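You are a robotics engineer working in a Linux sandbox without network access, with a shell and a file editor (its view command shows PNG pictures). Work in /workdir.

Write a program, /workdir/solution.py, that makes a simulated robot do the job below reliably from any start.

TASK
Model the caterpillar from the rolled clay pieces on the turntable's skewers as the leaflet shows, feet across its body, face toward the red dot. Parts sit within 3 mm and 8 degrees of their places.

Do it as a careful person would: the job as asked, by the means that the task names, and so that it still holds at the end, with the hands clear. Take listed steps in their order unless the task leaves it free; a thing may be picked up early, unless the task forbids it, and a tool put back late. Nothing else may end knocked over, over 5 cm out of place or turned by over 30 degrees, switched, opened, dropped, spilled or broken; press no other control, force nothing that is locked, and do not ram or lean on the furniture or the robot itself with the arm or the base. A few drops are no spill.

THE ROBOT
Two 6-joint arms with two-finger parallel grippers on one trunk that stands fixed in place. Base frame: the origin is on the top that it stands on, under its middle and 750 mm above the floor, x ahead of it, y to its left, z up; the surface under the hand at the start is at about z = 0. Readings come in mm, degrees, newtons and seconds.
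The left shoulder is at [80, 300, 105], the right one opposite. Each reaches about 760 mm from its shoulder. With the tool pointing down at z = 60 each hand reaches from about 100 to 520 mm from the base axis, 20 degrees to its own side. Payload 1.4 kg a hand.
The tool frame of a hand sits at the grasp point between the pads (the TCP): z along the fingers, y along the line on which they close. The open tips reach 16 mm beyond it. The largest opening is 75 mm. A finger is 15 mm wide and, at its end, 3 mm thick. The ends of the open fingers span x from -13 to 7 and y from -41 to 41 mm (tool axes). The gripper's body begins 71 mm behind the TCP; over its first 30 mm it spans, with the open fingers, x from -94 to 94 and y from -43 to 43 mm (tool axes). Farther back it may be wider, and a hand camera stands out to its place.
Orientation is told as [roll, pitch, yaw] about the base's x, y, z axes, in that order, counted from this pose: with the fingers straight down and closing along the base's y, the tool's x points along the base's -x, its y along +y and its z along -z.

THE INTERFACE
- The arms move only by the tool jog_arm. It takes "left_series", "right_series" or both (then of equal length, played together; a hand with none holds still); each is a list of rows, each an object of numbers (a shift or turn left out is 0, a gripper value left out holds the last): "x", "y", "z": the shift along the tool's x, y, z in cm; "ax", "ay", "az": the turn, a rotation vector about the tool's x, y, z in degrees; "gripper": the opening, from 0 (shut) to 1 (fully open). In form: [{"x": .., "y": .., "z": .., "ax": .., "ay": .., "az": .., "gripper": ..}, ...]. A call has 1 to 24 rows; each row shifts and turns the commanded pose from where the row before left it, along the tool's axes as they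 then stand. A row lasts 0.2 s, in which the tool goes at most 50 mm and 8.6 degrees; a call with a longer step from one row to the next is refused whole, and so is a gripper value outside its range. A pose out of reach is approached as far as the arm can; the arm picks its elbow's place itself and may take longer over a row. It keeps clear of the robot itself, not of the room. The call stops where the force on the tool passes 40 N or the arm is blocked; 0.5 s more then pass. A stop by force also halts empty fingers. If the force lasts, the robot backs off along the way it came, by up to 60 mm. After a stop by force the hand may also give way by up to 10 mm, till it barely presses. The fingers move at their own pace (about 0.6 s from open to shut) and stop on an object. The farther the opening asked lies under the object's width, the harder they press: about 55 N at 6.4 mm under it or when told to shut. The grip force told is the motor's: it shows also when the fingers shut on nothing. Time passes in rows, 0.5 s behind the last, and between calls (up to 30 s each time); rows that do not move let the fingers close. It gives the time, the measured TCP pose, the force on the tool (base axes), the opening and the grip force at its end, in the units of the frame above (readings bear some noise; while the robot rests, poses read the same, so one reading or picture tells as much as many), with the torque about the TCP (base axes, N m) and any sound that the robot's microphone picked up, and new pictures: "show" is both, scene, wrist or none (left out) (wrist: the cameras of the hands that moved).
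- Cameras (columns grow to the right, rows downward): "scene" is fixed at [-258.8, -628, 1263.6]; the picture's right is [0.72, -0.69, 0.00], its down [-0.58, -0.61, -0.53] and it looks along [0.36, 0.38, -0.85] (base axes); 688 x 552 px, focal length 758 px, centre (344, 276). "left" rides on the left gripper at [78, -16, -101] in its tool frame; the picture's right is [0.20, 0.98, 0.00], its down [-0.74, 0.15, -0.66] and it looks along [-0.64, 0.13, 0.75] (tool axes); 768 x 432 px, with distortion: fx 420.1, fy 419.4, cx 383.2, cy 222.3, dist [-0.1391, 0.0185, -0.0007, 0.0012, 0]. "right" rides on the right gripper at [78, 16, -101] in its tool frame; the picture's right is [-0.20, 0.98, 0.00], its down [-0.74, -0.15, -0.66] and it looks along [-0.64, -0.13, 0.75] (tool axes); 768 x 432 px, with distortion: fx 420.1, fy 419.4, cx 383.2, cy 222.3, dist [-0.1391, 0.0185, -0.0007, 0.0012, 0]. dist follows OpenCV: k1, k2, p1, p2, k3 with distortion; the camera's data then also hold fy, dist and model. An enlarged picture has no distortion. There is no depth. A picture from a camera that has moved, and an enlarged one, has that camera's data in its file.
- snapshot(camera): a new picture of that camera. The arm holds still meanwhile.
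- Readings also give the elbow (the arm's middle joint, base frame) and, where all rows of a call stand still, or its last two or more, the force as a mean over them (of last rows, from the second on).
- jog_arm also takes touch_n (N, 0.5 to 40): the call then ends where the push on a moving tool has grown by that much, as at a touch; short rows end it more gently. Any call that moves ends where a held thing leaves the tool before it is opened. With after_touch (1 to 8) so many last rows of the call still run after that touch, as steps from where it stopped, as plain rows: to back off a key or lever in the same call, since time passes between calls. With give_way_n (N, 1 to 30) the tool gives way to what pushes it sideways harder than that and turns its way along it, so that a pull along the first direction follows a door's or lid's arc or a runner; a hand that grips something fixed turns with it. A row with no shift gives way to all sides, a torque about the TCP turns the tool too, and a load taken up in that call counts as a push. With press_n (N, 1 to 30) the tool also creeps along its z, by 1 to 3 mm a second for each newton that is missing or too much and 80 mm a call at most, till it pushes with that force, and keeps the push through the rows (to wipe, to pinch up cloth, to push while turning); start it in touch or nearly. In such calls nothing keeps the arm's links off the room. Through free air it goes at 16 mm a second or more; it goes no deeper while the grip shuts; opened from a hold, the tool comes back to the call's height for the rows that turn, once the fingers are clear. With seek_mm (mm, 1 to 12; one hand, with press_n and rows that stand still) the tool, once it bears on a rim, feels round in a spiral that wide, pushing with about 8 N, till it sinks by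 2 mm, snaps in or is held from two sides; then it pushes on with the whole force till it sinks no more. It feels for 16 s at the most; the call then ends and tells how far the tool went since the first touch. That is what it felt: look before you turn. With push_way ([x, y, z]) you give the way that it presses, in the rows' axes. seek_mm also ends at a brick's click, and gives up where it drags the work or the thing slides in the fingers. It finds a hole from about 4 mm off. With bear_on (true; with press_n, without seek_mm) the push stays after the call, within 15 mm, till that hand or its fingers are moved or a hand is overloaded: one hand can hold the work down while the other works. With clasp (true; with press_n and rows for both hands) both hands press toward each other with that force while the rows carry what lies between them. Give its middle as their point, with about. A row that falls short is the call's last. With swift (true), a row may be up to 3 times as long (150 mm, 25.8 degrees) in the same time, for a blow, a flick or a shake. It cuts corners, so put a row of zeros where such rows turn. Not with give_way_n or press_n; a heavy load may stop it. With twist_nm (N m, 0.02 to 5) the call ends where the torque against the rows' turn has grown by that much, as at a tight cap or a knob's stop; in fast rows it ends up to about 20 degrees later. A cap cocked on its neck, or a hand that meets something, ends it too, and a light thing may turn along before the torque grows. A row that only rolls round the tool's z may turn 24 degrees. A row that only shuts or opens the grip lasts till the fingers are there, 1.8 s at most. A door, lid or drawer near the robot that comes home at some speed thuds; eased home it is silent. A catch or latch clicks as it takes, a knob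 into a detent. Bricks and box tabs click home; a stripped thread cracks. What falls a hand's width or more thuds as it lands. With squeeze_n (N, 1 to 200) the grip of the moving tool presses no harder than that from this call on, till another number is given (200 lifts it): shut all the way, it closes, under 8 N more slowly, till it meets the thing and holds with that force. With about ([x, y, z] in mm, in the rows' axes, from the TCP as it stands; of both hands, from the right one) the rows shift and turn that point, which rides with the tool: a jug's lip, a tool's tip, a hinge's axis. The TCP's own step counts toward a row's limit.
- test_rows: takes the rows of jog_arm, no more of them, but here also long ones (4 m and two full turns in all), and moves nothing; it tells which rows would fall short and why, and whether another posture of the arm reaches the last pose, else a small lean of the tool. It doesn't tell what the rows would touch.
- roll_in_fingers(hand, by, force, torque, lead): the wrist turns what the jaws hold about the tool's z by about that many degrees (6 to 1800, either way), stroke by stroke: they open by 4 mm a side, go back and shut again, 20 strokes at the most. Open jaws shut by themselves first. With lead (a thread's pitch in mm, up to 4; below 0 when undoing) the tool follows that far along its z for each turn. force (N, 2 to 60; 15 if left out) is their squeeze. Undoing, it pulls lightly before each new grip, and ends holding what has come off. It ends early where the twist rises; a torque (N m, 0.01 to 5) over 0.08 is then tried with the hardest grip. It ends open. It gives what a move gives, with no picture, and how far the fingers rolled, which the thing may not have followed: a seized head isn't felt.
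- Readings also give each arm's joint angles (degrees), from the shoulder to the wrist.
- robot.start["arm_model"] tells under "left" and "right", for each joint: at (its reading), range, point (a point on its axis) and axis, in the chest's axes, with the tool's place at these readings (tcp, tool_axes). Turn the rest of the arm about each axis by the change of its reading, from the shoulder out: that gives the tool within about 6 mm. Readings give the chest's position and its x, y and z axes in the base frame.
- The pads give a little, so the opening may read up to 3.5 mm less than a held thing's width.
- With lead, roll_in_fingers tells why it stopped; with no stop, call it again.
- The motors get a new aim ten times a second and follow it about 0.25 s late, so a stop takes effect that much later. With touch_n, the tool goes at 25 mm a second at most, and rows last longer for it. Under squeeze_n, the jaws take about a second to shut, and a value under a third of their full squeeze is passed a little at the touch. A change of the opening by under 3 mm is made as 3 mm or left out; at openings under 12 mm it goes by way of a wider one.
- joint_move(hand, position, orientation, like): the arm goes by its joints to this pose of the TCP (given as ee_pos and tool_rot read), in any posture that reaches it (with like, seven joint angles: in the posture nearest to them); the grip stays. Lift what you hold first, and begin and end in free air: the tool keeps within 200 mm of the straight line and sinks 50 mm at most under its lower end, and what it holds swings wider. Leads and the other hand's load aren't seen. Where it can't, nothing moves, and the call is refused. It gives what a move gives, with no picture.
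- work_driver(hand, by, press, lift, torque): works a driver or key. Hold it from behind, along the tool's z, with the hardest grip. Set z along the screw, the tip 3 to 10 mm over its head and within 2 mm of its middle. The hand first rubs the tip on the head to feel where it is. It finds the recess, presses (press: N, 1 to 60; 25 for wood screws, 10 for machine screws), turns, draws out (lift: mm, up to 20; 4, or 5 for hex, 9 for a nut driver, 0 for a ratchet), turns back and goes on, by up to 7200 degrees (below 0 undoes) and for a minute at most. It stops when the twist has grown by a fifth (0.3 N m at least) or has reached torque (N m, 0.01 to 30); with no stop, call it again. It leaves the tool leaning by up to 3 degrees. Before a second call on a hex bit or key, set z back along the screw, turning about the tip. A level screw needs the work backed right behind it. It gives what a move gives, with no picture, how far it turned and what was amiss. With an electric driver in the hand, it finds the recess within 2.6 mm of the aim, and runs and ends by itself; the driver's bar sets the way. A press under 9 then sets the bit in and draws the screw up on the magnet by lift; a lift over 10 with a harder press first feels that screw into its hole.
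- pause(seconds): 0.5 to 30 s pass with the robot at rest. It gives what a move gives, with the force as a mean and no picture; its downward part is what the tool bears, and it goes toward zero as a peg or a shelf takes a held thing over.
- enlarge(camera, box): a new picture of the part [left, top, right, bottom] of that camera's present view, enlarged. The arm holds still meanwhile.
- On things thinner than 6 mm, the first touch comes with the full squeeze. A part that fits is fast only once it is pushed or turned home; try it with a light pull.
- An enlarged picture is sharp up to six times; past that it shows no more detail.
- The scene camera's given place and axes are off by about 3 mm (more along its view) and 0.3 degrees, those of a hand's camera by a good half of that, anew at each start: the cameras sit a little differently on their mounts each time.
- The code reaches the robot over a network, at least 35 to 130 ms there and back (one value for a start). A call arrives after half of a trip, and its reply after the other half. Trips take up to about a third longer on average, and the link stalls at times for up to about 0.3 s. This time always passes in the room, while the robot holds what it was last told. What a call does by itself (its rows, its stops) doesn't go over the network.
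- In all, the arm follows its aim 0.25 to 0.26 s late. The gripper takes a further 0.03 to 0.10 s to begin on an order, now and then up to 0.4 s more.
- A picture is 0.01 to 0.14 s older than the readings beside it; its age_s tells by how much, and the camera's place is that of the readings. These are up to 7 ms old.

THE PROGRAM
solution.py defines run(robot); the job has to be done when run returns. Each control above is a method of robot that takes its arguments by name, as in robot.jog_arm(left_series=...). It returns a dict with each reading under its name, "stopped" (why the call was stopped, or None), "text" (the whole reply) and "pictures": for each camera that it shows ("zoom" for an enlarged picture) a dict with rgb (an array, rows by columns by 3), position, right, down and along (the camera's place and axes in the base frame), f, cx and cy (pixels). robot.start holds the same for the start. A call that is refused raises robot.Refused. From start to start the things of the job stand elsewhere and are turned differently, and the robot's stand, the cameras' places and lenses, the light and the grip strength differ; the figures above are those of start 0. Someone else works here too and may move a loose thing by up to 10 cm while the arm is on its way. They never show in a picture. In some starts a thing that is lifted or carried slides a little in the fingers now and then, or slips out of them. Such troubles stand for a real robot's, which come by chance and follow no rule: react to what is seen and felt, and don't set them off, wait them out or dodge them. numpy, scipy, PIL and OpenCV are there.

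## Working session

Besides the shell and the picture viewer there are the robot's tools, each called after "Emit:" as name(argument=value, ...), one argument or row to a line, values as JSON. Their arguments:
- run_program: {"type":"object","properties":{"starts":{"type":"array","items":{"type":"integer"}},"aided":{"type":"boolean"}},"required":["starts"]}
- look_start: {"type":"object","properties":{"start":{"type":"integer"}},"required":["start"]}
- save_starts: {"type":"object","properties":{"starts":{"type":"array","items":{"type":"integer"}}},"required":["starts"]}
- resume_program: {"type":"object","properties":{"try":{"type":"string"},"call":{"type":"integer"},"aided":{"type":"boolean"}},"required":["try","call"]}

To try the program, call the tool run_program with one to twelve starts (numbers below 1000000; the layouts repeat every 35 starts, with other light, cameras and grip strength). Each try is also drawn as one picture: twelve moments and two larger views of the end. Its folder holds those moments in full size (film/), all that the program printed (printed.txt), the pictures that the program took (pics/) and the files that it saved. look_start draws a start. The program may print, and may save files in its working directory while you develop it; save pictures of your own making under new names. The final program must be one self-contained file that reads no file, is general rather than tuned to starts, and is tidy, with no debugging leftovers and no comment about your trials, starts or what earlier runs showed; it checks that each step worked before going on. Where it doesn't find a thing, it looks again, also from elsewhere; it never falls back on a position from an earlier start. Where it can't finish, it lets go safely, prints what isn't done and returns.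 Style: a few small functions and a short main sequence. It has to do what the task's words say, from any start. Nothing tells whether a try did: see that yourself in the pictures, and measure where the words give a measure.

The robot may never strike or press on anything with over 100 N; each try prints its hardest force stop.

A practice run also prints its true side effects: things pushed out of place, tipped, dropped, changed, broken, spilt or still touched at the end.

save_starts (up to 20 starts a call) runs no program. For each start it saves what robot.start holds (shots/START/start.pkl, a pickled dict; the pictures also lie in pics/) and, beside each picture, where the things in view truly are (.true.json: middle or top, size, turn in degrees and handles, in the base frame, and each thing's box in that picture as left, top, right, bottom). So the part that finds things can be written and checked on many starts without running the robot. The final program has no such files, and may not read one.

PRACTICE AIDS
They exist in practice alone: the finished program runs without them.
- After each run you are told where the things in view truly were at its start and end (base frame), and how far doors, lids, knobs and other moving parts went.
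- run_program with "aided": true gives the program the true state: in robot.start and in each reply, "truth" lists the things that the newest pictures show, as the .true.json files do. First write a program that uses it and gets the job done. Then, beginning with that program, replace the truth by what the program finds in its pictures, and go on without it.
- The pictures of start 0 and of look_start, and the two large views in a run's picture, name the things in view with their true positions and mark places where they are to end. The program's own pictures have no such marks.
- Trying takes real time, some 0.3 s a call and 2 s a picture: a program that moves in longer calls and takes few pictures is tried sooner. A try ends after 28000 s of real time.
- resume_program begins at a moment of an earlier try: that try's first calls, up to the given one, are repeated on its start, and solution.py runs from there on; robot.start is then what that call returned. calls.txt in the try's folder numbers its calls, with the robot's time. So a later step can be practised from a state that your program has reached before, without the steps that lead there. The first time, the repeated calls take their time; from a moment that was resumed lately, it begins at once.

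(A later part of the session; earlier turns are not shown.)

```bash
cd /workdir && cat src/e_room.py src/f_find.py src/g_survey.py
```

```text
# ---------------------------------------------------------------- what stands where, and moving among it

TURNS = np.arange(0, 360, 15)
SLANTS = np.array([-45, -30, -16, -8, 0, 8, 16, 30, 45])
PITCHES = np.arange(-180, 180, 10)
ATTITUDES = turn(Z, TURNS)[:, None, None] @ turn(X, SLANTS)[:, None] @ turn(Y, PITCHES) @ DOWN


def arm_beads(links):
    return np.concatenate([carry(links[2], chain((40, 0, 50), (245, 0, 60), 42, 5)),
                           carry(links[3], chain((0, 0, -74), (85, 0, -74), 36, 3))], -2)


def shoulder_beads(links):
    return np.concatenate([carry(links[0], chain((0, 0, -80), (10, 0, 0), 56, 3)),
                           carry(links[1], chain((0, 0, 60), (0, 0, 240), 40, 5))], -2)


def bead_gaps(a, b):
    return np.min([(norm(bead[:, None, :3] - b[..., :3]) - b[..., 3]).min(1) - bead[:, 3] for bead in a.swapaxes(0, 1)], 0)


def overlook(arm, yaw=70):
    """A high posture that looks down on the table; at this yaw it is out of the other arm's way."""
    side = 1 if arm.side == 'left' else -1
    return np.array([yaw * side, 0, 65, 84, -30 * side, 110 * side], float)


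class Room:
    def __init__(self, robot):
        self.arms = [Arm(robot, side) for side in BASES]
        self.turntable = self.board = self.leaflet = self.busy = None
        self.loose, self.unseen = [], []  # parts that lie about, and places that no picture has shown well
        self.built, self.doubted, self.faults = [], [], {}  # seats: filled, to be inspected, how often found askew

    def solids(self):
        mast = pose(np.mean([arm.base()[:3, 3] for arm in self.arms], 0) - [60, 0, 105])
        standing = [(TURNTABLE_SOLID, self.turntable), (BOARD_SOLID, self.board), (LEAFLET_SOLID, self.leaflet),
                    (WALL_SOLID, self.leaflet), *[(solid, mast) for solid in MAST_SOLIDS]]
        return [(solid, T) for solid, T in standing if T is not None]

    def floor(self, points):
        on_board = (abs(apply(inv(self.board), points)[..., :2]) < [160, 400]).all(-1)
        return np.where(norm(points[..., :2] - self.turntable[:2, 3]) < 112, TURNTABLE_TOP, BOARD_TOP * on_board)

    def model(self):
        """The shapes of the turntable with what is built on it."""
        return TURNTABLE + [Shape(apply(part.pose, shape.points), 2.5) for part in self.built for shape in part.kind.solids]

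    def built_parts(self, but=None):
        parts = [Part(seat.kind, self.turntable @ seat.pose) for seat in self.built]
        return [part for part in parts if but is None or gap(part.pose, but.pose)[0] > 8]

    def beads(self, arm, but):
        other = self.arms[arm is self.arms[0]]
        links = link_poses(other.base(), overlook(other))
        beads = [arm_beads(links), shoulder_beads(links), carry(links[-1] @ TOOL, HAND_BEADS)]
        beads += [carry(T, b) for T, b in [(self.board, HOLDER_BEADS), (self.turntable, SKEWER_BEADS)] if T is not None]
        return np.vstack(beads + [part.beads() for part in self.loose + self.built_parts(but) if part is not but])

    def in_sight(self, eye, points):
        """Which points neither the furniture, the model nor the robot hides."""
        beads = np.vstack([shoulder_beads(link_poses(arm.base(), arm.joints())) for arm in self.arms]
                          + [part.beads() for part in self.built_parts()])
        rays = unit(points - eye)[:, None]
        along = (rays * (beads[:, :3] - eye)).sum(-1).clip(0, norm(points - eye)[:, None])
        hidden = [solid.hides(apply(inv(T), eye), apply(inv(T), points), -1) for solid, T in self.solids()]
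        return ~np.any(hidden, 0) & (norm(eye + rays * along[..., None] - beads[:, :3]) > beads[:, 3]).all(1)

    def sees(self, picture, points):
        return picture.shows(points) & self.in_sight(picture.pose[:3, 3], points)

    def clearances(self, arm, q, width, but=None, load=None):
        """For each posture, the room left toward the large solids and toward the small things."""
        links = link_poses(arm.base(), q)
        tools, beads = links[-1] @ TOOL, self.beads(arm, but)
        hand = carry(tools, HAND_BEADS if load is None else np.vstack([HAND_BEADS, load.beads()]))
        limbs = np.concatenate([hand, arm_beads(links)], 1) + [0, 0, 0, 6]
        points = np.concatenate([limbs, carry(tools, hand_corners(width))], 1)
        large = np.min([points[..., 2]] + [solid.distance(apply(inv(T), points[..., :3])) for solid, T in self.solids()], 0)
        large = np.minimum((large - points[..., 3]).min(1), bead_gaps(hand, shoulder_beads(links)) - 10)
        seen = apply(inv(tools), beads[:, :3])
        small = (np.min([shape.distance(seen) for shape in hand_shapes(width)], 0) - beads[:, 3]).min(1)
        return large, np.minimum(small, bead_gaps(limbs, beads))

    def costs(self, arm, tools, width, wanted, but=None, load=None):
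        """How awkward the tool poses are: infinite out of reach or where anything is touched."""
        q = backward(arm.base(), tools)
        room = arm.room(q)
        costs, fine = np.full(room.shape, np.inf), (room > 2) & (tools[..., 2, 2] < 0.1)
        if fine.any():
            left = np.array(self.clearances(arm, q[fine], width, but, load)) / np.reshape(wanted, (-1, 1))
            tight = np.where(left > 0.1, 10 * (1 - left.clip(max=1)) ** 2, np.inf).sum(0)
            costs[fine] = tight + (1 - room[fine].clip(max=12) / 12) ** 2 * 3 + (1 - q[fine, 2].clip(max=50) / 50) * 6
        return costs

    def take_turn(self, arm):
        if self.busy not in (arm, None):
            self.travel(self.busy, overlook(self.busy))
        self.busy = arm

    def travel(self, arm, goal):
        """Go to joint angles by a short way that keeps well clear."""
        self.take_turn(arm)
        start, count = arm.joints(), 120
        shares = DICE.uniform([0, 0.6], [0.4, 1], (count, 2))[..., None]
        lifts = DICE.uniform([-8, -45, -30, -15, 0, 0], [8, 0, 20, 15, 0, 0], (count, 2, 6))
        vias = start + (goal - start) * shares + lifts * np.linspace(0, 1.2, count)[:, None, None]
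        vias = vias.clip(np.minimum(LOWEST + 6, np.minimum(start, goal)), np.maximum(HIGHEST - 6, np.maximum(start, goal)))
        paths = np.concatenate([np.linspace(start, vias[:, 0], 10, False), np.linspace(vias[:, 0], vias[:, 1], 24, False),
                                np.linspace(vias[:, 1], goal, 10)]).swapaxes(0, 1)
        for paths in (paths[:1], paths):
            left = np.min(self.clearances(arm, paths.reshape(-1, 6), arm.width(), load=arm.load), 0).reshape(len(paths), -1)
            if left.min() > 45:
                break
        tools = forward(arm.base(), paths)
        lengths = np.add(*gap(tools[:, :-1], tools[:, 1:]))
        best = np.argmin((lengths * (1 + 60 * (1 - left[:, 1:].clip(max=45) / 45) ** 3)).sum(1) + 3000 * (left[:, 1:].min(1) < 3))
        if left[best].min() < min(0, left[best, 0] - 1):
            raise OutOfReach(f'no free way for the {arm.side} arm')
        arm.follow(paths[best], 25 if arm.load else 35)

    def viewpoints(self, arm, point, distance, direction=Z):
        """Joint angles that show a point from that far, with their costs; best seen from the direction."""
        tools = ATTITUDES[:, :, abs(PITCHES) <= 60].reshape(-1, 4, 4)
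        eyes = tools @ arm.mount()
        rays = eyes[:, :3, :3] @ CLEAR_RAY
        tools = pose(point - distance * rays - eyes[:, :3, 3]) @ tools
        q = backward(arm.base(), tools)
        costs = self.costs(arm, tools, arm.width(), 45, load=arm.load) + 30 * ~self.in_sight(point, point - distance * rays)
        return q, costs + (angle(-rays, direction) / 13) ** 2 + abs(q - arm.joints()).max(1) / 60

    def view(self, point, distances, direction=Z):
        """Bring the camera that is best placed for it to one of the distances from a point; gives its arm."""
        options = [(costs.min() + rank + 3 * (arm is not self.busy), arm, q[costs.argmin()])
                   for arm in self.arms for rank, distance in enumerate(distances)
                   for q, costs in [self.viewpoints(arm, point, distance, direction)]]
        cost, arm, q = min(options, key=lambda option: option[0])
        if np.isinf(cost):
            raise OutOfReach(f'no view of {point.round()}')
        self.travel(arm, q)
        return arm


# ---------------------------------------------------------------- recognising parts

SPOKES = np.float32(lathe([(1, 0)], count=12)[:, :2])


def rims(picture, centres, facings):
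    """The pixels of some circles' middles, and their twelve spokes in pixels per mm."""
    u, middles = unit(np.cross(facings, [1e-3, 2e-3, 1])), picture.pixels(centres)
    axes = np.stack([picture.pixels(centres + way) - middles for way in (u, np.cross(facings, u))], -2)
    return np.float32(middles[..., None, :]), SPOKES @ np.float32(axes)


def rim_contrast(colours, middles, spokes, radii, band):
    change = norm(sample(colours, middles + spokes * (radii - band)) - sample(colours, middles + spokes * (radii + band)))
    return change / (change + 8)


def circle_scores(picture, colours, kind, poses):
    circles, count = kind.circles, len(kind.beads)
    centres, radii = apply(poses, circles[:, :3]), circles[:, 3]
    sights = unit(picture.pose[:3, 3] - centres)
    facings = np.concatenate([sights[:, :count], circles[count:, 4:] @ poses[:, :3, :3].swapaxes(1, 2)], 1)
    found = rim_contrast(colours, *rims(picture, centres, facings), np.float32(radii[:, None, None]), 1.2)
    found[:, count:] = np.minimum(found, np.roll(found, 6, -1))[:, count:]
    shown = (((facings * sights).sum(-1) - 0.25) * 3).clip(0, 1)
    shown[:, 1:count] = norm(np.cross(np.diff(centres[:, :count], axis=1), sights[:, 1:count])) / norm(np.diff(circles[:count, :3], axis=0))
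    return (found.mean(-1) - 0.4 + 0.15 * shown) * shown @ np.sqrt(radii)


def mark_swaps(kind, count):
    """Random turns that bring one of the part's marks to the place of another, or spin it on the spot."""
    ways = unit(np.vstack([Z, kind.circles[len(kind.beads):, :3]]))
    frames = turn(Z, np.degrees(np.arctan2(ways[:, 1], ways[:, 0]))) @ turn(Y, angle(ways, Z))
    return DICE.choice(frames, count) @ turn(Z, DICE.uniform(0, 360, count)) @ inv(DICE.choice(frames, count))


def likely_poses(picture, kind, guess, spread):
    """A few distinct poses at which the part's circles meet edges, found by breeding random ones."""
    colours = cv2.GaussianBlur(picture.lab, (0, 0), 0.4 * picture.scale(guess[:3, 3]))
    poses = guess @ twist(DICE.normal(0, spread, (2000, 6)))
    for generation in range(8):
        scores = circle_scores(picture, colours, kind, poses) - 0.02 * norm(untwist(inv(guess) @ poses) / spread) ** 2
        parents = []
        while len(parents) < 20 and len(poses):
            parents.append(poses[scores.argmax()])
            other = kind.difference(poses, parents[-1]) > 20
            poses, scores = poses[other], scores[other]
        sizes = np.exp(DICE.uniform(np.log([0.15, 1.5]), np.log([3, 25]), (len(parents), 60, 2)))
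        steps = DICE.normal(0, np.repeat(sizes, 3, -1))
        steps[:, 0] = 0
        poses = (np.array(parents)[:, None] @ twist(steps)).reshape(-1, 4, 4)
        if generation == 1:
            fresh = guess @ twist(DICE.normal(0, spread, (int(40 * spread[3]), 6)))
            poses = np.vstack([poses, pose(parents[0][:3, 3], fresh[:, :3, :3])])
        if generation in (3, 4):
            poses = np.vstack([poses, parents[0] @ mark_swaps(kind, int(20 * spread[3]))])
    return parents


def recognise(picture, kind, guess, spread):
    """The best fit of a part that lies within the spread (across and along its axis, tilt, spin) of the guess."""
    reaches = np.rint(picture.scale(guess[:3, 3]) * np.array([2.5, 1.6, 1, 0.8, 0.8])).clip(min=4)
    spread = np.repeat(spread, [2, 1, 2, 1])
    known = spread[3] < 40

    def refined(starts):
        return [Fit([picture], kind.shapes, guess if known else T, spread.clip(max=25), reaches, T) for T in starts]

    def merit(fit):
        return fit.score - 2 * (kind.difference(fit.pose, guess) / spread[5]) ** 2

    best = max(refined(likely_poses(picture, kind, guess, spread)[:3 if known else 8]), key=merit)
    rivals = [pose(best.pose[:3, 3], guess[:3, :3]), slide(picture, kind.shapes, guess, 2 * reaches[0]), guess, best.pose]
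    if kind is FEELER:
        sideways = unit(np.cross(Z, apply(inv(best.pose), picture.pose[:3, 3])))
        rivals += [best.pose @ turn(sideways, by) for by in (-14, -6, 6, 14)]
    if not known:
        rivals += [best.pose @ turn(Y, by) for by in (90, 180, 270)] + [best.pose @ turn(Z, 180)]
    return max([best] + refined(rivals), key=merit)


# ---------------------------------------------------------------- surveying the table

def whiteness(picture):
    return cv2.GaussianBlur(np.float32(picture.rgb.min(-1)) / 255, (0, 0), 2)


def woodiness(picture):
    return np.float32(np.exp(-(norm(picture.tints - WOOD) / 0.25) ** 2))


def locate(pictures, face, shade, middle, spread):
    """The level pose (x, y, z, yaw), within a spread round a middle, where a flat face most stands out by its shade."""
    corners = face.points[cv2.convexHull(np.float32(face.points[:, :2]), returnPoints=False)[:, 0]]
    rim = np.linspace(corners, np.roll(corners, 1, 0), 8, False).swapaxes(0, 1).reshape(-1, 3)
    rim, centre = rim[::len(rim) // 32], corners.mean(0)
    pairs = np.vstack([centre + (rim - centre) * (1 + side * band) for side in (-1, 1) for band in (0.03, 0.1, 0.25)])
    shades = []
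    for picture in pictures:
        height, width = picture.rgb.shape[:2]
        rays = picture.rays(grid(np.arange(0, height, 4), np.arange(0, width, 4))[:, ::-1])
        shown = np.uint8(picture.shows(picture.pose[:3, 3] + 250 * rays)).reshape(-1, (width + 3) // 4)
        shades.append(np.where(cv2.resize(cv2.erode(shown, None), (width, height)), shade(picture), np.nan))
    bounds = np.subtract(middle, spread), np.add(middle, spread)
    tried = DICE.uniform(*bounds, (2500, 4))
    for step in (30, 15, 8, 4, 2, 0):
        poses = pose(tried[:, :3]) @ turn(Z, tried[:, 3])
        seen = [sample(image, picture.pixels(apply(poses, pairs))) for picture, image in zip(pictures, shades)]
        order = np.argsort(-np.nansum(np.subtract(*np.split(np.array(seen), 2, -1)), (0, 2)))
        tried = DICE.normal(np.repeat(tried[order[:10]], 30, 0), step * np.array([1, 1, 0, 0.25])).clip(*bounds)
    return poses[order[0]]


def spot_turntable(room, picture):
    disc = locate([picture], TURNTABLE[0], whiteness, [375, -50, TURNTABLE_TOP, 0], [225, 450, 0, 0])
    disc = Fit([picture], TURNTABLE[:1], disc, [20, 4], (20, 12, 8, 5)).pose
    turned, dot = disc @ turn(Z, np.arange(0, 360, 3)), (TURNTABLE[1].points[::8] + 2 * DOT) / 3
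    redness = sample(picture.lab, picture.pixels(apply(turned, dot)))[..., 1].mean(1)
    return Fit([picture], room.model(), turned[redness.argmax()], [20, 6])


def find_turntable(room, arm):
    for yaw in (-35, -15, -55, 5, -75, 25):
        room.travel(arm, overlook(arm, yaw))
        fit = spot_turntable(room, arm.look())
        if fit.quality > 0.65 and fit.marks == 2 and fit.hits.sum() > 150:
            return fit
    raise Trouble(f'the {arm.side} camera finds no turntable')


def level(T):
    return pose([T[0, 3], T[1, 3], TURNTABLE_TOP]) @ turn(Z, np.degrees(np.arctan2(T[1, 0], T[0, 0])))


def varied_views(room, arm, count):
    """Postures that differ widely and show the turntable, in an order that keeps the way short."""
    options = [room.viewpoints(arm, apply(room.turntable, 20 * Z), distance) for distance in (270, 340, 410)]
    postures, costs = map(np.concatenate, zip(*options))
    postures, costs = postures[costs < costs.min() + 7], costs[costs < costs.min() + 7]
    chosen = [arm.joints()]
    for _ in range(count):
        novelty = np.min([norm((postures - q) * [1, 1, 1, 1.5, 1.2, 0.6]) for q in chosen], 0)
        chosen.append(postures[np.argmax(novelty - 4 * costs)])
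    del chosen[0]
    while chosen:
        yield chosen.pop(np.argmin([abs(q - arm.joints()).max() for q in chosen]))


def calibrate(room, arm):
    """Learn from views of the turntable how the arm's readings and its camera's colours are off."""
    arm.forget()
    fit = find_turntable(room, arm)
    if room.turntable is None:
        room.turntable = level(fit.pose)
        room.leaflet = pose(room.turntable[:3, 3] * [1, 1, 0] + 140 * X)  # to be kept clear of till it is found
    arm.learn(fit, room.turntable)
    wood, tints = apply(room.turntable, lathe([(140, BOARD_TOP - TURNTABLE_TOP)])), []
    for q in varied_views(room, arm, 8):
        room.travel(arm, q)
        picture = arm.look()
        fit = max((Fit([picture], room.model(), slide(picture, TURNTABLE, room.turntable, reach), [20, 6])
                   for reach in (15, 45)), key=lambda fit: fit.score)
        if fit.quality > 0.65 and arm.learn(fit, room.turntable):
            tints.append(sample(picture.tints, picture.pixels(wood[room.sees(picture, wood)])))
    if len(tints) < 6:
        raise Trouble(f'too few good views of the turntable for the {arm.side} arm')
    arm.cast = np.median(np.vstack(tints), 0) - WOOD


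def disc_scores(picture, kind, centres):
    """How much a round thing of the kind's size and tint shows at each of the centres."""
    scores, radius = np.zeros(len(centres)), 19 if kind is COLLAR else kind.beads[0, 3]
    slack = 0.08 + norm(kind.tint[:2]) / 6
    likely = norm(sample(picture.tints, picture.pixels(centres)) - kind.tint) < 0.2 + slack
    sights = unit(picture.pose[:3, 3] - centres[likely])
    middles, spokes = rims(picture, centres[likely], unit(sights + 5 * Z) if kind is COLLAR else sights)
    edge = np.sort(rim_contrast(picture.lab, middles, spokes, radius, 1.9), 1)[:, :8].mean(1)
    off_tint = np.sort(norm(sample(picture.tints, middles + spokes * 0.65 * radius) - kind.tint), 1)[:, 8]
    scores[likely] = edge - 2 * (off_tint - slack).clip(min=0) - 0.2 * off_tint
    return scores


def spot_parts(room, picture):
    eye, xs, ys = picture.pose[:3, 3], np.arange(0, 760, 2.0), np.arange(-800, 700, 2.0)
    floor, parts = grid(xs, ys, [0.0]), []
    pixels = picture.pixels(floor)
    in_view = (norm(floor - eye) < 700) & ((pixels > 0) & (pixels < picture.rgb.shape[1::-1])).all(1)
    floor[in_view, 2] = room.floor(floor[in_view])
    for kind in KINDS:
        centres, scores = floor + min(kind.foot, kind.beads[0, 3]) * Z, np.zeros(len(floor), np.float32)
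        scores[in_view] = disc_scores(picture, kind, centres[in_view]).clip(min=0)
        scores = scores.reshape(len(xs), -1)
        if kind is FEET:
            discs, toes = cv2.dilate(scores, None), np.rint(lathe([(8.75, 0)], count=36)[:18, :2]).astype(int)
            pairs = np.max([np.minimum(np.roll(discs, toe, (0, 1)), np.roll(discs, -toe, (0, 1))) for toe in toes], 0)
            scores = 0.7 * pairs + 0.5 * np.minimum(scores, 2 * pairs)
        peaks = np.flatnonzero((scores > 0.3) & (scores == cv2.dilate(scores, np.ones((9, 9)))))
        peaks = peaks[room.sees(picture, centres[peaks] + 3 * Z)
                      & (LEAFLET_SOLID.distance(apply(inv(room.leaflet), centres[peaks])) > 0.7 * kind.girth)
                      & (norm(np.cross(unit(centres[peaks] - eye), apply(room.turntable, DOT) - eye)) > 8)]
        parts += [Part(kind, pose(centres[i]), scores.flat[i] - norm(centres[i] - eye) / 5000) for i in peaks]
    return parts


def best_parts(room, parts):
    """The likeliest of some sightings: no two on one spot, and no doubtful ones beyond the number yet to be used."""
    held, kept = [arm.load for arm in room.arms if arm.load], []
    for part in sorted(parts, key=lambda part: -part.score):
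        needed = sum(seat.kind is part.kind for seat in SEATS) > sum(p.kind is part.kind for p in kept + held + room.built)
        if (needed or part.score > 0.52) and all(
                norm(part.pose[:2, 3] - other.pose[:2, 3]) > 0.6 * (part.kind.girth + other.kind.girth) for other in kept):
            kept.append(part)
    return kept


def notice(room, picture):
    """Bring the list of loose parts, and of places not yet seen, up to date with a picture."""
    eye, spotted = picture.pose[:3, 3], spot_parts(room, picture)

    def outdated(part):
        place = part.pose[:3, 3]
        if part.examined() and any(p.kind is part.kind and norm(p.pose[:2, 3] - place[:2]) < 8 for p in spotted):
            return False
        return (norm(eye - place) < 350 and angle(eye - place, Z) < 40
                and room.sees(picture, lathe([(part.kind.girth, 3)], place, 8)).all())

    room.loose = best_parts(room, [part for part in room.loose if not outdated(part)] + spotted)
    seen = np.all([room.sees(picture, room.unseen + way) for way in lathe([(25, 0)], count=4)], 0)
    room.unseen = room.unseen[~seen | (norm(room.unseen - eye) > 550)]


def place_furniture(room, pictures):
    """Find the board under the turntable and the leaflet behind it."""
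    flat, (x, y) = [9, 9, 0.01, 0.01, 0.01, 2], room.turntable[:2, 3]
    board = locate(pictures, BOARD[0], woodiness, [x, y, 0, 0], [110, 150, 0, 45])
    room.board = Fit(pictures, BOARD, board, flat, (12, 8, 6, 4)).pose
    pictures = [picture.behind([TURNTABLE_SOLID], room.turntable) for picture in pictures]
    leaflet = locate(pictures, LEAFLET[0], whiteness, [room.board[0, 3] + 220, y, 0, 0], [80, 150, 0, 15])
    room.leaflet = Fit(pictures, LEAFLET, leaflet, flat, (16, 12, 8, 6)).pose


def survey(room):
    """Find the turntable again, sweep both cameras over the table and note afresh what lies where."""
    seen, pictures = level(find_turntable(room, room.busy).pose), []
    if np.greater(gap(seen, room.turntable), (5, 2)).any():
        room.turntable = seen
    for arm in sorted(room.arms, key=lambda arm: arm is not room.busy):
        for yaw in (-70, -35, 0, 35, 70):
            room.travel(arm, overlook(arm, yaw))
            pictures.append(arm.look())
    place_furniture(room, pictures)
    room.loose, room.unseen = [], grid(np.arange(40, 700, 30), np.arange(-730, 560, 30), [20])
    room.unseen[:, 2] += room.floor(room.unseen).astype(int)
    for picture in pictures:
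        notice(room, picture)


def search(room):
    """Look closely at the next of the places that have not been seen well."""
    nearby = norm(room.unseen[:, None] - room.unseen) < 100
    point = room.unseen[np.argmax(nearby.sum(1) - norm(room.unseen - room.turntable[:3, 3]) / 15)]
    room.unseen = room.unseen[norm(room.unseen - point) > 50]
    with suppress(OutOfReach):
        notice(room, room.view(point, (300, 400)).look())
```

```bash
cd /workdir && cat src/h_plan.py src/y_dev.py dev/lib.py dev/s.py dev/sub.py
```

```text
# ---------------------------------------------------------------- choosing grips and ways

OPEN, APPROACH, HOVER, DETOUR = 10, 45, 35, 25


def raised(T, by):
    return pose(by * Z) @ T


def withdrawn(tools, by=APPROACH):
    return tools @ pose(-by * Z)


def pinching(kind, tools):
    """The tool poses that bring their origins between the fingertips, toward the edge that is lower."""
    x = 1 - 3 * np.clip(2 * tools[..., 2, 0], -1, 1)
    return tools @ pose(-np.multiply.outer(x, X) - (16 - kind.tip_room) * Z)


def grip_widths(kind):
    """The width pinched at each of the grid's attitudes in a part's frame; infinite where the pads would not hold."""
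    across = ATTITUDES[:, :, :1, :3, 1]
    if kind is FEELER:
        return np.broadcast_to(np.where(abs(across[..., 2]) < 0.6, 17, np.inf), ATTITUDES.shape[:3])
    widths = np.ceil(2 * abs(across @ kind.skin.T).max(-1))
    firm = abs(across[..., 2]) * widths / 2 < max(min(kind.foot, kind.beads[0, 3]) - 6, 0.1)
    if kind is FEET:
        firm &= abs(across).max(-1) > 0.999
    if kind is HEAD:
        firm &= (abs(across @ unit(kind.circles[1:, :3]).T) < 0.9).all(-1)
    return np.broadcast_to(np.where(firm, widths, np.inf), ATTITUDES.shape[:3])


def way_costs(room, arm, stations, widths, but=None):
    """How awkward it is to pass through some tool poses with the fingers opened round these widths."""
    widths = np.broadcast_to(widths, stations[0].shape[:-2])
    costs = np.where(np.isfinite(widths), 0, np.inf)
    for tools in stations:
        for width in np.unique(widths[np.isfinite(costs)]):
            chosen = np.isfinite(costs) & (widths == width)
            costs[chosen] = np.maximum(costs[chosen], room.costs(arm, tools[chosen], width + OPEN, (3, 8), but))
    return costs


def sight_costs(arm, kind, grips):
    """How badly the camera sees a part at these poses in the tool; of a feeler, the tip has to show."""
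    eye = arm.mount()[:3, 3]
    off = angle(apply(inv(grips), eye), Z) - 38
    if kind is not FEELER:
        return (off / 14) ** 2
    tips = apply(grips, -kind.foot * Z).reshape(-1, 3)
    hidden = np.any([shape.hides(eye, tips, 2.6) for shape in hand_shapes(15.5)], 0)
    return (off / 9) ** 2 + 10 * hidden.reshape(off.shape)


def seating_costs(room, arm, seat, tools, widths):
    """For the tool poses at a seat: their costs, and how far short of it the part is best let go."""
    sight = sight_costs(arm, seat.kind, inv(tools) @ room.turntable @ seat.pose)
    widths = np.where(sight < 10, widths, np.inf)
    above = way_costs(room, arm, [raised(tools, seat.depth + HOVER), raised(tools, seat.depth)], widths)
    widths, heights = np.where(np.isfinite(above), widths, np.inf), np.minimum([2, 9, 18], seat.depth / 2)
    costs = np.array([way_costs(room, arm, [raised(tools, h), withdrawn(raised(tools, h))], widths) + h / 2 for h in heights])
    return np.maximum(above, costs.min(0)) + sight, heights[costs.argmin(0)]


def onward_costs(room, seat):
    """For each arm and each grip of the grid, the cost of bringing the part to its seat in that grip."""
    kind, onward = seat.kind, {}
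    for arm in room.arms:
        tools = room.turntable @ seat.pose @ pinching(kind, ATTITUDES)
        costs = seating_costs(room, arm, seat, tools, grip_widths(kind))[0]
        spins = 360 // kind.period
        costs = np.tile(costs.reshape(spins, -1, *costs.shape[1:]).min(0), (spins, 1, 1))
        onward[arm] = np.mean([np.minimum(np.roll(costs, slip, -1), costs + 12) for slip in (-1, 0, 1)], 0)
    return onward


def any_grip(arms):
    return dict.fromkeys(arms, np.zeros(ATTITUDES.shape[:3]))


def with_detour(onward):
    """A grip that cannot seat the part still serves to set it down more upright, or within the other arm's reach."""
    tilts = (angle(ATTITUDES[..., :3, 2], -Z) - 40).clip(min=0)
    return {arm: np.minimum(costs, DETOUR + tilts / 5) for arm, costs in onward.items()}


def grasp_costs(room, part, onward):
    """The tool poses that take a part, and for each arm their costs."""
    tools = pinching(part.kind, part.pose @ ATTITUDES)
    stations, widths = [withdrawn(tools), tools, raised(tools, APPROACH)], grip_widths(part.kind)
    return tools, np.array([costs + way_costs(room, arm, stations, np.where(np.isfinite(costs), widths, np.inf), part)
                            + (arm is not room.busy) for arm, costs in onward.items()])


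def best_grasp(room, part, onward):
    """The arm, tool pose and pinched width of the best way to take a part that the robot finds in reach."""
    tools, costs = grasp_costs(room, part, onward)
    costs += DICE.uniform(0, 0.5, costs.shape)
    for _ in range(80):
        best = np.unravel_index(costs.argmin(), costs.shape)
        if np.isinf(costs[best]):
            break
        arm, tool = list(onward)[best[0]], tools[best[1:]]
        room.take_turn(arm)
        if arm.reaches([withdrawn(tool), tool, raised(tool, APPROACH)]):
            return arm, tool, grip_widths(part.kind)[best[1:]]
        costs[best[0]] += 100 / (gap(tools, tool)[1] + 0.01)
    raise Crowded(f'no way to take the {part.kind.name}')


def best_seating(room, arm, seat):
    """The tool pose at which the load would sit on its seat and the height to let go at, or None."""
    tools = room.turntable @ seat.pose @ turn(Z, np.arange(0, 360, seat.kind.period)) @ inv(arm.load.pose)
    costs, heights = seating_costs(room, arm, seat, tools, arm.width())
    return (tools[costs.argmin()], heights[costs.argmin()]) if costs.min() < DETOUR + 10 else None


def best_rest(room, arm, onward):
    """The tool pose for setting the load down on a free bit of the board, where it is then best taken again."""
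    kind, beads = arm.load.kind, room.beads(arm, None)
    spots = apply(room.board, grid(np.arange(-115, 116, 10), np.arange(-350, 351, 10), [BOARD_TOP]))
    free = np.minimum((norm(spots[:, None] - beads[:, :3]) - beads[:, 3]).min(1), norm(spots - room.turntable[:3, 3]) - 118)
    taker = min(onward, key=lambda other: onward[other].min())
    far = np.max([norm(spots - other.base()[:3, 3]) for other in (arm, taker)], 0)
    costs = np.where(free > kind.radius + 12, (90 - free.clip(max=90)) / 10 + (far - 400).clip(min=0) / 25, np.inf)
    chosen = DICE.choice(np.argsort(costs)[:150], 4000)
    attitudes = DICE.choice(ATTITUDES[:, abs(SLANTS) <= 30][:, :, abs(PITCHES) <= 60].reshape(-1, 4, 4), 4000)
    poses = pose(axes=(attitudes @ arm.load.pose)[:, :3, :3])
    heights = kind.height(poses)
    poses[:, :3, 3] = spots[chosen] + np.outer(heights, Z)
    tools = poses @ inv(arm.load.pose)
    costs = (costs[chosen] + heights - heights.min() + angle(poses[:, :3, 2], Z) / 5
             + way_costs(room, arm, [raised(tools, 1), withdrawn(tools), raised(tools, APPROACH)], arm.width()))
    if np.isinf(costs.min()):
        raise OutOfReach(f'no free place to set the {kind.name} down')
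    best = min(np.argsort(costs)[:16], key=lambda i: costs[i] + min(
        grasp_costs(room, Part(kind, settled(room, kind, poses[i])), onward)[1].min(), DETOUR + 10))
    return raised(tools[best], 1)


def settled(room, kind, T):
    """A seen pose with what must hold for a part at rest; a spin that makes no odds brings its y axis level."""
    if kind is COLLAR and T[2, 2] < 0:
        T = T @ turn(X, 180)
    spin, tilt = np.degrees(np.arctan2(T[2, 1], T[2, 0])), angle(T[:3, 2], Z)
    T = T @ turn(Z, spin)
    if tilt < (50 if kind is BOBBLE else 6):
        T = T @ turn(Y, tilt)
    if kind is FEELER and 50 < tilt < 120 and np.ptp(room.floor(carry(T, kind.beads)[:, :3])) == 0:
        T = T @ turn(Y, tilt - 81)
    if kind.period > 15:
        T = T @ turn(Z, -spin)
    floors = np.array([0, BOARD_TOP, TURNTABLE_TOP]) - (T[2, 3] - kind.height(T))
    sink = floors[abs(floors).argmin()]
    return raised(T, sink * (abs(sink) < 3.5))

import resource,pickle,time,sys,traceback
np.set_printoptions(precision=1,suppress=True,linewidth=200)
LOG=[];DEV={'t':0,'calls':0,'room':None,'truth':None}
NAMES={'pair of clay feet':FEET,'grey clay ball':GREY,'red clay ball':RED,'cream clay ball':CREAM,'brown clay ball':BROWN,'yellow clay bobble':BOBBLE,'blue clay collar':COLLAR,'green clay head':HEAD,'red clay feeler':FEELER}
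_file=open('dev.txt','w')
def note(*a): print(f"[{DEV['calls']} t{DEV['t']:.0f} v{len(LOG)-1}]",*a,file=_file,flush=True)
class Spy:
    def __init__(s,robot): s.robot=robot;s.start=robot.start;s.Refused=robot.Refused
    def __getattr__(s,name):
        def call(**k):
            r=getattr(s.robot,name)(**k);DEV['calls']+=name!='test_rows';DEV['t']=r.get('t',DEV['t'])
            if r.get('pictures'): DEV['truth']=r.get('truth')
            if name=='test_rows' and 'short' in r['text']: note('      balk',r['text'][:110])
            if r.get('stopped'): note('STOP',r['stopped'])
            if 'sound' in r.get('text','').lower(): note('SOUND',[l for l in r['text'].split('\n') if 'sound' in l.lower()])
            return r
        return call
_look=Arm.look
def look(arm,point=None,radius=40):
    pic=_look(arm,point,radius);fr=sys._getframe(1);tag=fr.f_code.co_name
    if tag=='look_again': tag=fr.f_back.f_code.co_name
    f=f'v{len(LOG):03d}_{tag}.jpg';room=DEV['room']
    LOG.append(dict(file=f,tag=tag,f=pic.f,cx=pic.centre[0],cy=pic.centre[1],eye=pic.pose,tool=arm.tool(),width=arm.width(),side=arm.side,truth=DEV['truth'],reading=arm.reading(),point=point,cast=arm.cast,call=DEV['calls'],
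        load=arm.load and (arm.load.kind.name,arm.load.pose.copy()),turntable=room.turntable,board=room.board,leaflet=room.leaflet,built=len(room.built),loose=[(p.kind.name,p.pose,p.score) for p in room.loose],errors=[a.errors for a in room.arms],fits=[]))
    cv2.imwrite(f,pic.rgb[:,:,::-1],[cv2.IMWRITE_JPEG_QUALITY,97,cv2.IMWRITE_JPEG_SAMPLING_FACTOR,cv2.IMWRITE_JPEG_SAMPLING_FACTOR_444])
    if len(LOG)%10==0: pickle.dump(LOG,open('log.pkl','wb'))
    return pic
Arm.look=look
_init=Room.__init__
def init(s,robot): _init(s,robot);DEV['room']=s
Room.__init__=init
_recognise=recognise
def recognise(picture,kind,guess,spread):
    fit=_recognise(picture,kind,guess,spread);LOG[-1]['fits'].append((kind.name,guess,spread,fit.pose,fit.quality,fit.marks))
    T=[t for t in DEV['truth'] or [] if NAMES.get(t['name']) is kind];t=min(T,key=lambda t:norm(t['centre']-fit.pose[:3,3]),default=None)
    note('  ',LOG[-1]['tag'],kind.name,f'q{fit.quality:.2f} m{fit.marks} at',fit.pose[:3,3],f'tilt {angle(fit.pose[:3,2],Z):.0f} moved',(fit.pose-guess)[:3,3],f'{kind.difference(fit.pose,guess):.1f}',*(('true',t['centre'],t['tilt'],t['yaw']) if t else ()))
    return fit
_straight=Arm.straight
def straight(arm,goal,within=np.inf,**k):
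    n=DEV['calls']
    try: return _straight(arm,goal,within,**k)
    finally:
        if within<100: note('      straight',within,DEV['calls']-n,'err',(arm.tool()-goal)[:3,3],f'{gap(arm.tool(),goal)[1]:.1f}deg F',np.array(arm.reply[arm.side+'_wrist_force']),arm.width())
Arm.straight=straight
def spy(name,show):
    f=globals()[name]
    def g(*a,**k):
        try: r=f(*a,**k)
        except Trouble as e: note(name,'TROUBLE',type(e).__name__,e,[f.name for f in traceback.extract_tb(e.__traceback__) if f.name!='g']);raise
        s=show(r,*a)
        if s: note(name,*s)
        return r
    globals()[name]=g
def att(T): return f'pitch {np.degrees(np.arcsin(T[2,0])):.0f} slant {np.degrees(np.arcsin(T[2,1])):.0f}'
spy('best_grasp',lambda r,room,part,on:(part.kind.name,f"{DEV['cost']:.1f}",r[0].side,att(r[1]),r[2]))
spy('grasp_costs',lambda r,*a:DEV.update(cost=r[1].min()))
spy('best_seating',lambda r,*a:(att(r[0]),r[1]) if r else ('none',))
spy('best_rest',lambda r,room,arm,on:(r[:3,3],att(r),f'tilt {angle((r@arm.load.pose)[:3,2],Z):.0f}'))
spy('sight_turntable',lambda r,room,arm:(untwist(inv(room.turntable)@r),))
spy('calibrate',lambda r,room,arm:(arm.side,arm.errors,arm.cast*100))
spy('survey',lambda r,room:(len(room.loose),*[f'{p.kind.name[:5]} {p.score:.2f} {p.pose[:2,3].astype(int)}' for p in room.loose]))
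spy('inspect',lambda r,room,seat:(seat.kind.name,r[1],(untwist(inv(DEV['goal'])@r[0].pose)) if r[0] else None))
spy('sight_seat',lambda r,*a:DEV.update(goal=r))
spy('put_on',lambda r,room,seat:(seat.kind.name,'DONE',f'cpu {time.process_time():.0f} rss {resource.getrusage(0).ru_maxrss//1024}'))
for _n in ('recover','verify'): spy(_n,lambda *a:None)
for _n in ('straighten','search','replant','make_room'): spy(_n,lambda *a:('done',))
_run=run
def run(robot):
    pickle.dump(robot.start,open('start.pkl','wb'))
    try: _run(Spy(robot))
    except Exception: note(traceback.format_exc());print(traceback.format_exc()[-600:])
    pickle.dump(LOG,open('log.pkl','wb'));print('built',len(DEV['room'].built),'t',DEV['t'],'calls',DEV['calls'],'pics',len(LOG))
def resumed(robot,run,index):
    import glob,os
    run=glob.glob(f'/workdir/runs/{run}')[0];L=pickle.load(open(run+'/log.pkl','rb'));e=L[index]
    class R: start=pickle.load(open(run+'/start.pkl' if os.path.exists(run+'/start.pkl') else f"/workdir/shots/{run.split('start')[1]}/start.pkl",'rb'))
    room=Room(R);K={k.name:k for k in KINDS};spy=Spy(robot)
    room.turntable,room.board,room.leaflet=e['turntable'],e['board'],e['leaflet'];room.built=SEATS[:e['built']];room.faults=dict.fromkeys(room.built,0)
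    room.loose=[Part(K[k],T,s) for k,T,s in e['loose']];room.unseen=np.zeros((0,3))
    for a,er in zip(room.arms,e['errors']):
        a.errors,a.robot,a.reply=er,spy,robot.start;a.cast=[x['cast'] for x in L if x['side']==a.side][-1]
        if a.side==e['side']: room.busy=a;a.load=e['load'] and Part(K[e['load'][0]],e['load'][1])
    return room
def truth(name,near):
    return min([t for t in DEV['truth'] if name in t['name']],key=lambda t:norm(np.subtract(t['centre'],near)))
import pickle,time,glob,json,os,sys
for _f in sorted(glob.glob('/workdir/src/[a-w]_*.py')): exec(compile(open(_f).read(),_f,'exec'))
np.set_printoptions(precision=2,suppress=True,linewidth=200)
def log(run):
    run=sorted(glob.glob(f'/workdir/runs/{run}*'))[0];L=pickle.load(open(run+'/log.pkl','rb'))
    for e in L: e['path']=run+'/'+e['file']
    return L
def picture(e): return Picture(dict(e,rgb=cv2.imread(e['path'])[:,:,::-1].copy()),e['eye'],[(hand_shapes(e['width']),e['tool'])],e.get('cast',0))
def fake(n):
    class R: start=pickle.load(open(f'/workdir/shots/{n}/start.pkl','rb'))
    return Room(R)
def draw(pic,shapes,T,im=None,col=(0,255,0),k=1):
    im=cv2.resize(pic.rgb[:,:,::-1],None,fx=k,fy=k,interpolation=cv2.INTER_CUBIC) if im is None else im
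    P=outline(pic,shapes,T)[0]
    for u in pic.pixels(apply(T,P)): cv2.circle(im,tuple(map(int,((u+.5)*k-.5)*16)),18,col,-1,cv2.LINE_AA,4)
    return im
def sheet(ims,cols,w,out='/workdir/viz/m.png',names=None):
    ims=[cv2.resize(i,(w,int(w*ims[0].shape[0]/ims[0].shape[1])),interpolation=cv2.INTER_AREA) for i in ims]
    for i,n in zip(ims,names or []): cv2.putText(i,str(n),(2,12),0,.42,(0,0,0),3);cv2.putText(i,str(n),(2,12),0,.42,(0,255,255),1)
    while len(ims)%cols: ims.append(ims[0]*0)
    cv2.imwrite(out,np.vstack([np.hstack(ims[i:i+cols]) for i in range(0,len(ims),cols)]))
def crop(pic,im,c,r):
    u=pic.pixels(np.array(c,float));s=r*pic.f/apply(inv(pic.pose),np.array(c,float))[2]/200
    return cv2.warpAffine(im,np.array([[s,0,u[0]-200*s],[0,s,u[1]-200*s]]),(400,400),flags=cv2.INTER_CUBIC|cv2.WARP_INVERSE_MAP)
RUNS=('012','013_start3','013_start9','013_start14','013_start39')
def truths(L): return pickle.load(open(os.path.dirname(L[0]['path'])+'/truth.pkl','rb'))
def furniture(L):
    T=truths(L);t=[t for t in T if 'turntable' in t['name']][0];TT=pose([*t['centre'][:2],46])@turn(Z,t['yaw'])
    b=[t for t in T if 'board' in t['name']];B=pose([*b[0]['centre'][:2],0])@turn(Z,b[0]['yaw']+90) if b else pose([t['centre'][0]-20,t['centre'][1],0])
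    return TT,B,B@pose([167.5,-14,0])
def replay(L,TT,shapes,verbose=False):
    """redo the calibration from the 'cal' pictures and set every entry's eye and tool"""
    room=fake(0);sig=[]
    for arm in room.arms:
        mine=[e for e in L if e['side']==arm.side];arm.given_mount=mine[0]['given_mount']
        for e in mine:
            if e['tag']!='cal': continue
            arm.reading=lambda:e['reading'];pic=picture(e);seen=inv(pic.pose)@TT;pic.pose=arm.eye();pic.blockers=[(hand_shapes(75),arm.tool())]
            fit=max((Fit([pic],shapes,g,[20,6]) for g in (slide(pic,shapes,pic.pose@seen,45),pic.pose@seen)),key=lambda f:f.quality)
            if fit.quality>.65: sig.append(arm.learn(fit,TT))
        for e in mine: arm.reading=lambda:e['reading'];e['eye'],e['tool']=arm.eye(),arm.tool()
        if verbose: print(arm.errors)
    return sig
KIND={k.name:k for k in KINDS}
def show(run,idx,cols=4,w=480,overlay=True):
    L=log(run);ims=[];names=[]
    for i in idx:
        f=glob.glob(os.path.dirname(L[0]['path'])+f'/v{i:03d}_*')[0];im=cv2.imread(f)
        if i<len(L) and overlay:
            for k,g,s,T,q,m in L[i].get('fits',[]): im=draw(picture(L[i]),KIND[k].shapes,T,im)
        ims.append(im);names.append(os.path.basename(f)[:-4])
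    sheet(ims,cols,w,names=names)
def state(e):
    """the room as it was at a logged picture"""
    room=fake(0);room.turntable,room.board,room.leaflet=e['turntable'],e['board'],e['leaflet'];room.built=SEATS[:e['built']]
    room.loose=[Part(KIND[k],T,s) for k,T,s in e['loose']]
    for a,er in zip(room.arms,e['errors']): a.errors=er
    return room
def att(T): return f'pitch {np.degrees(np.arcsin(T[2,0])):.0f} slant {np.degrees(np.arcsin(T[2,1])):.0f} yaw {np.degrees(np.arctan2(T[1,1],T[0,1])):.0f}'
exec(open('/workdir/dev/lib.py').read())
idx=[i for a in sys.argv[2:] for i in (range(int(a.split('-')[0]),int(a.split('-')[1])+1) if '-' in a else [int(a)])]
show(sys.argv[1],idx,3 if len(idx)<10 else 4,620 if len(idx)<10 else 470)
def sub(f,a,b):
    s=open('/workdir/src/'+f).read();assert s.count(a)==1,(f,a,s.count(a));open('/workdir/src/'+f,'w').write(s.replace(a,b))
def between(f,a,b,new):
    s=open('/workdir/src/'+f).read();i=s.index(a);j=s.index(b,i) if b else len(s);open('/workdir/src/'+f,'w').write(s[:i]+new+s[j:])
```

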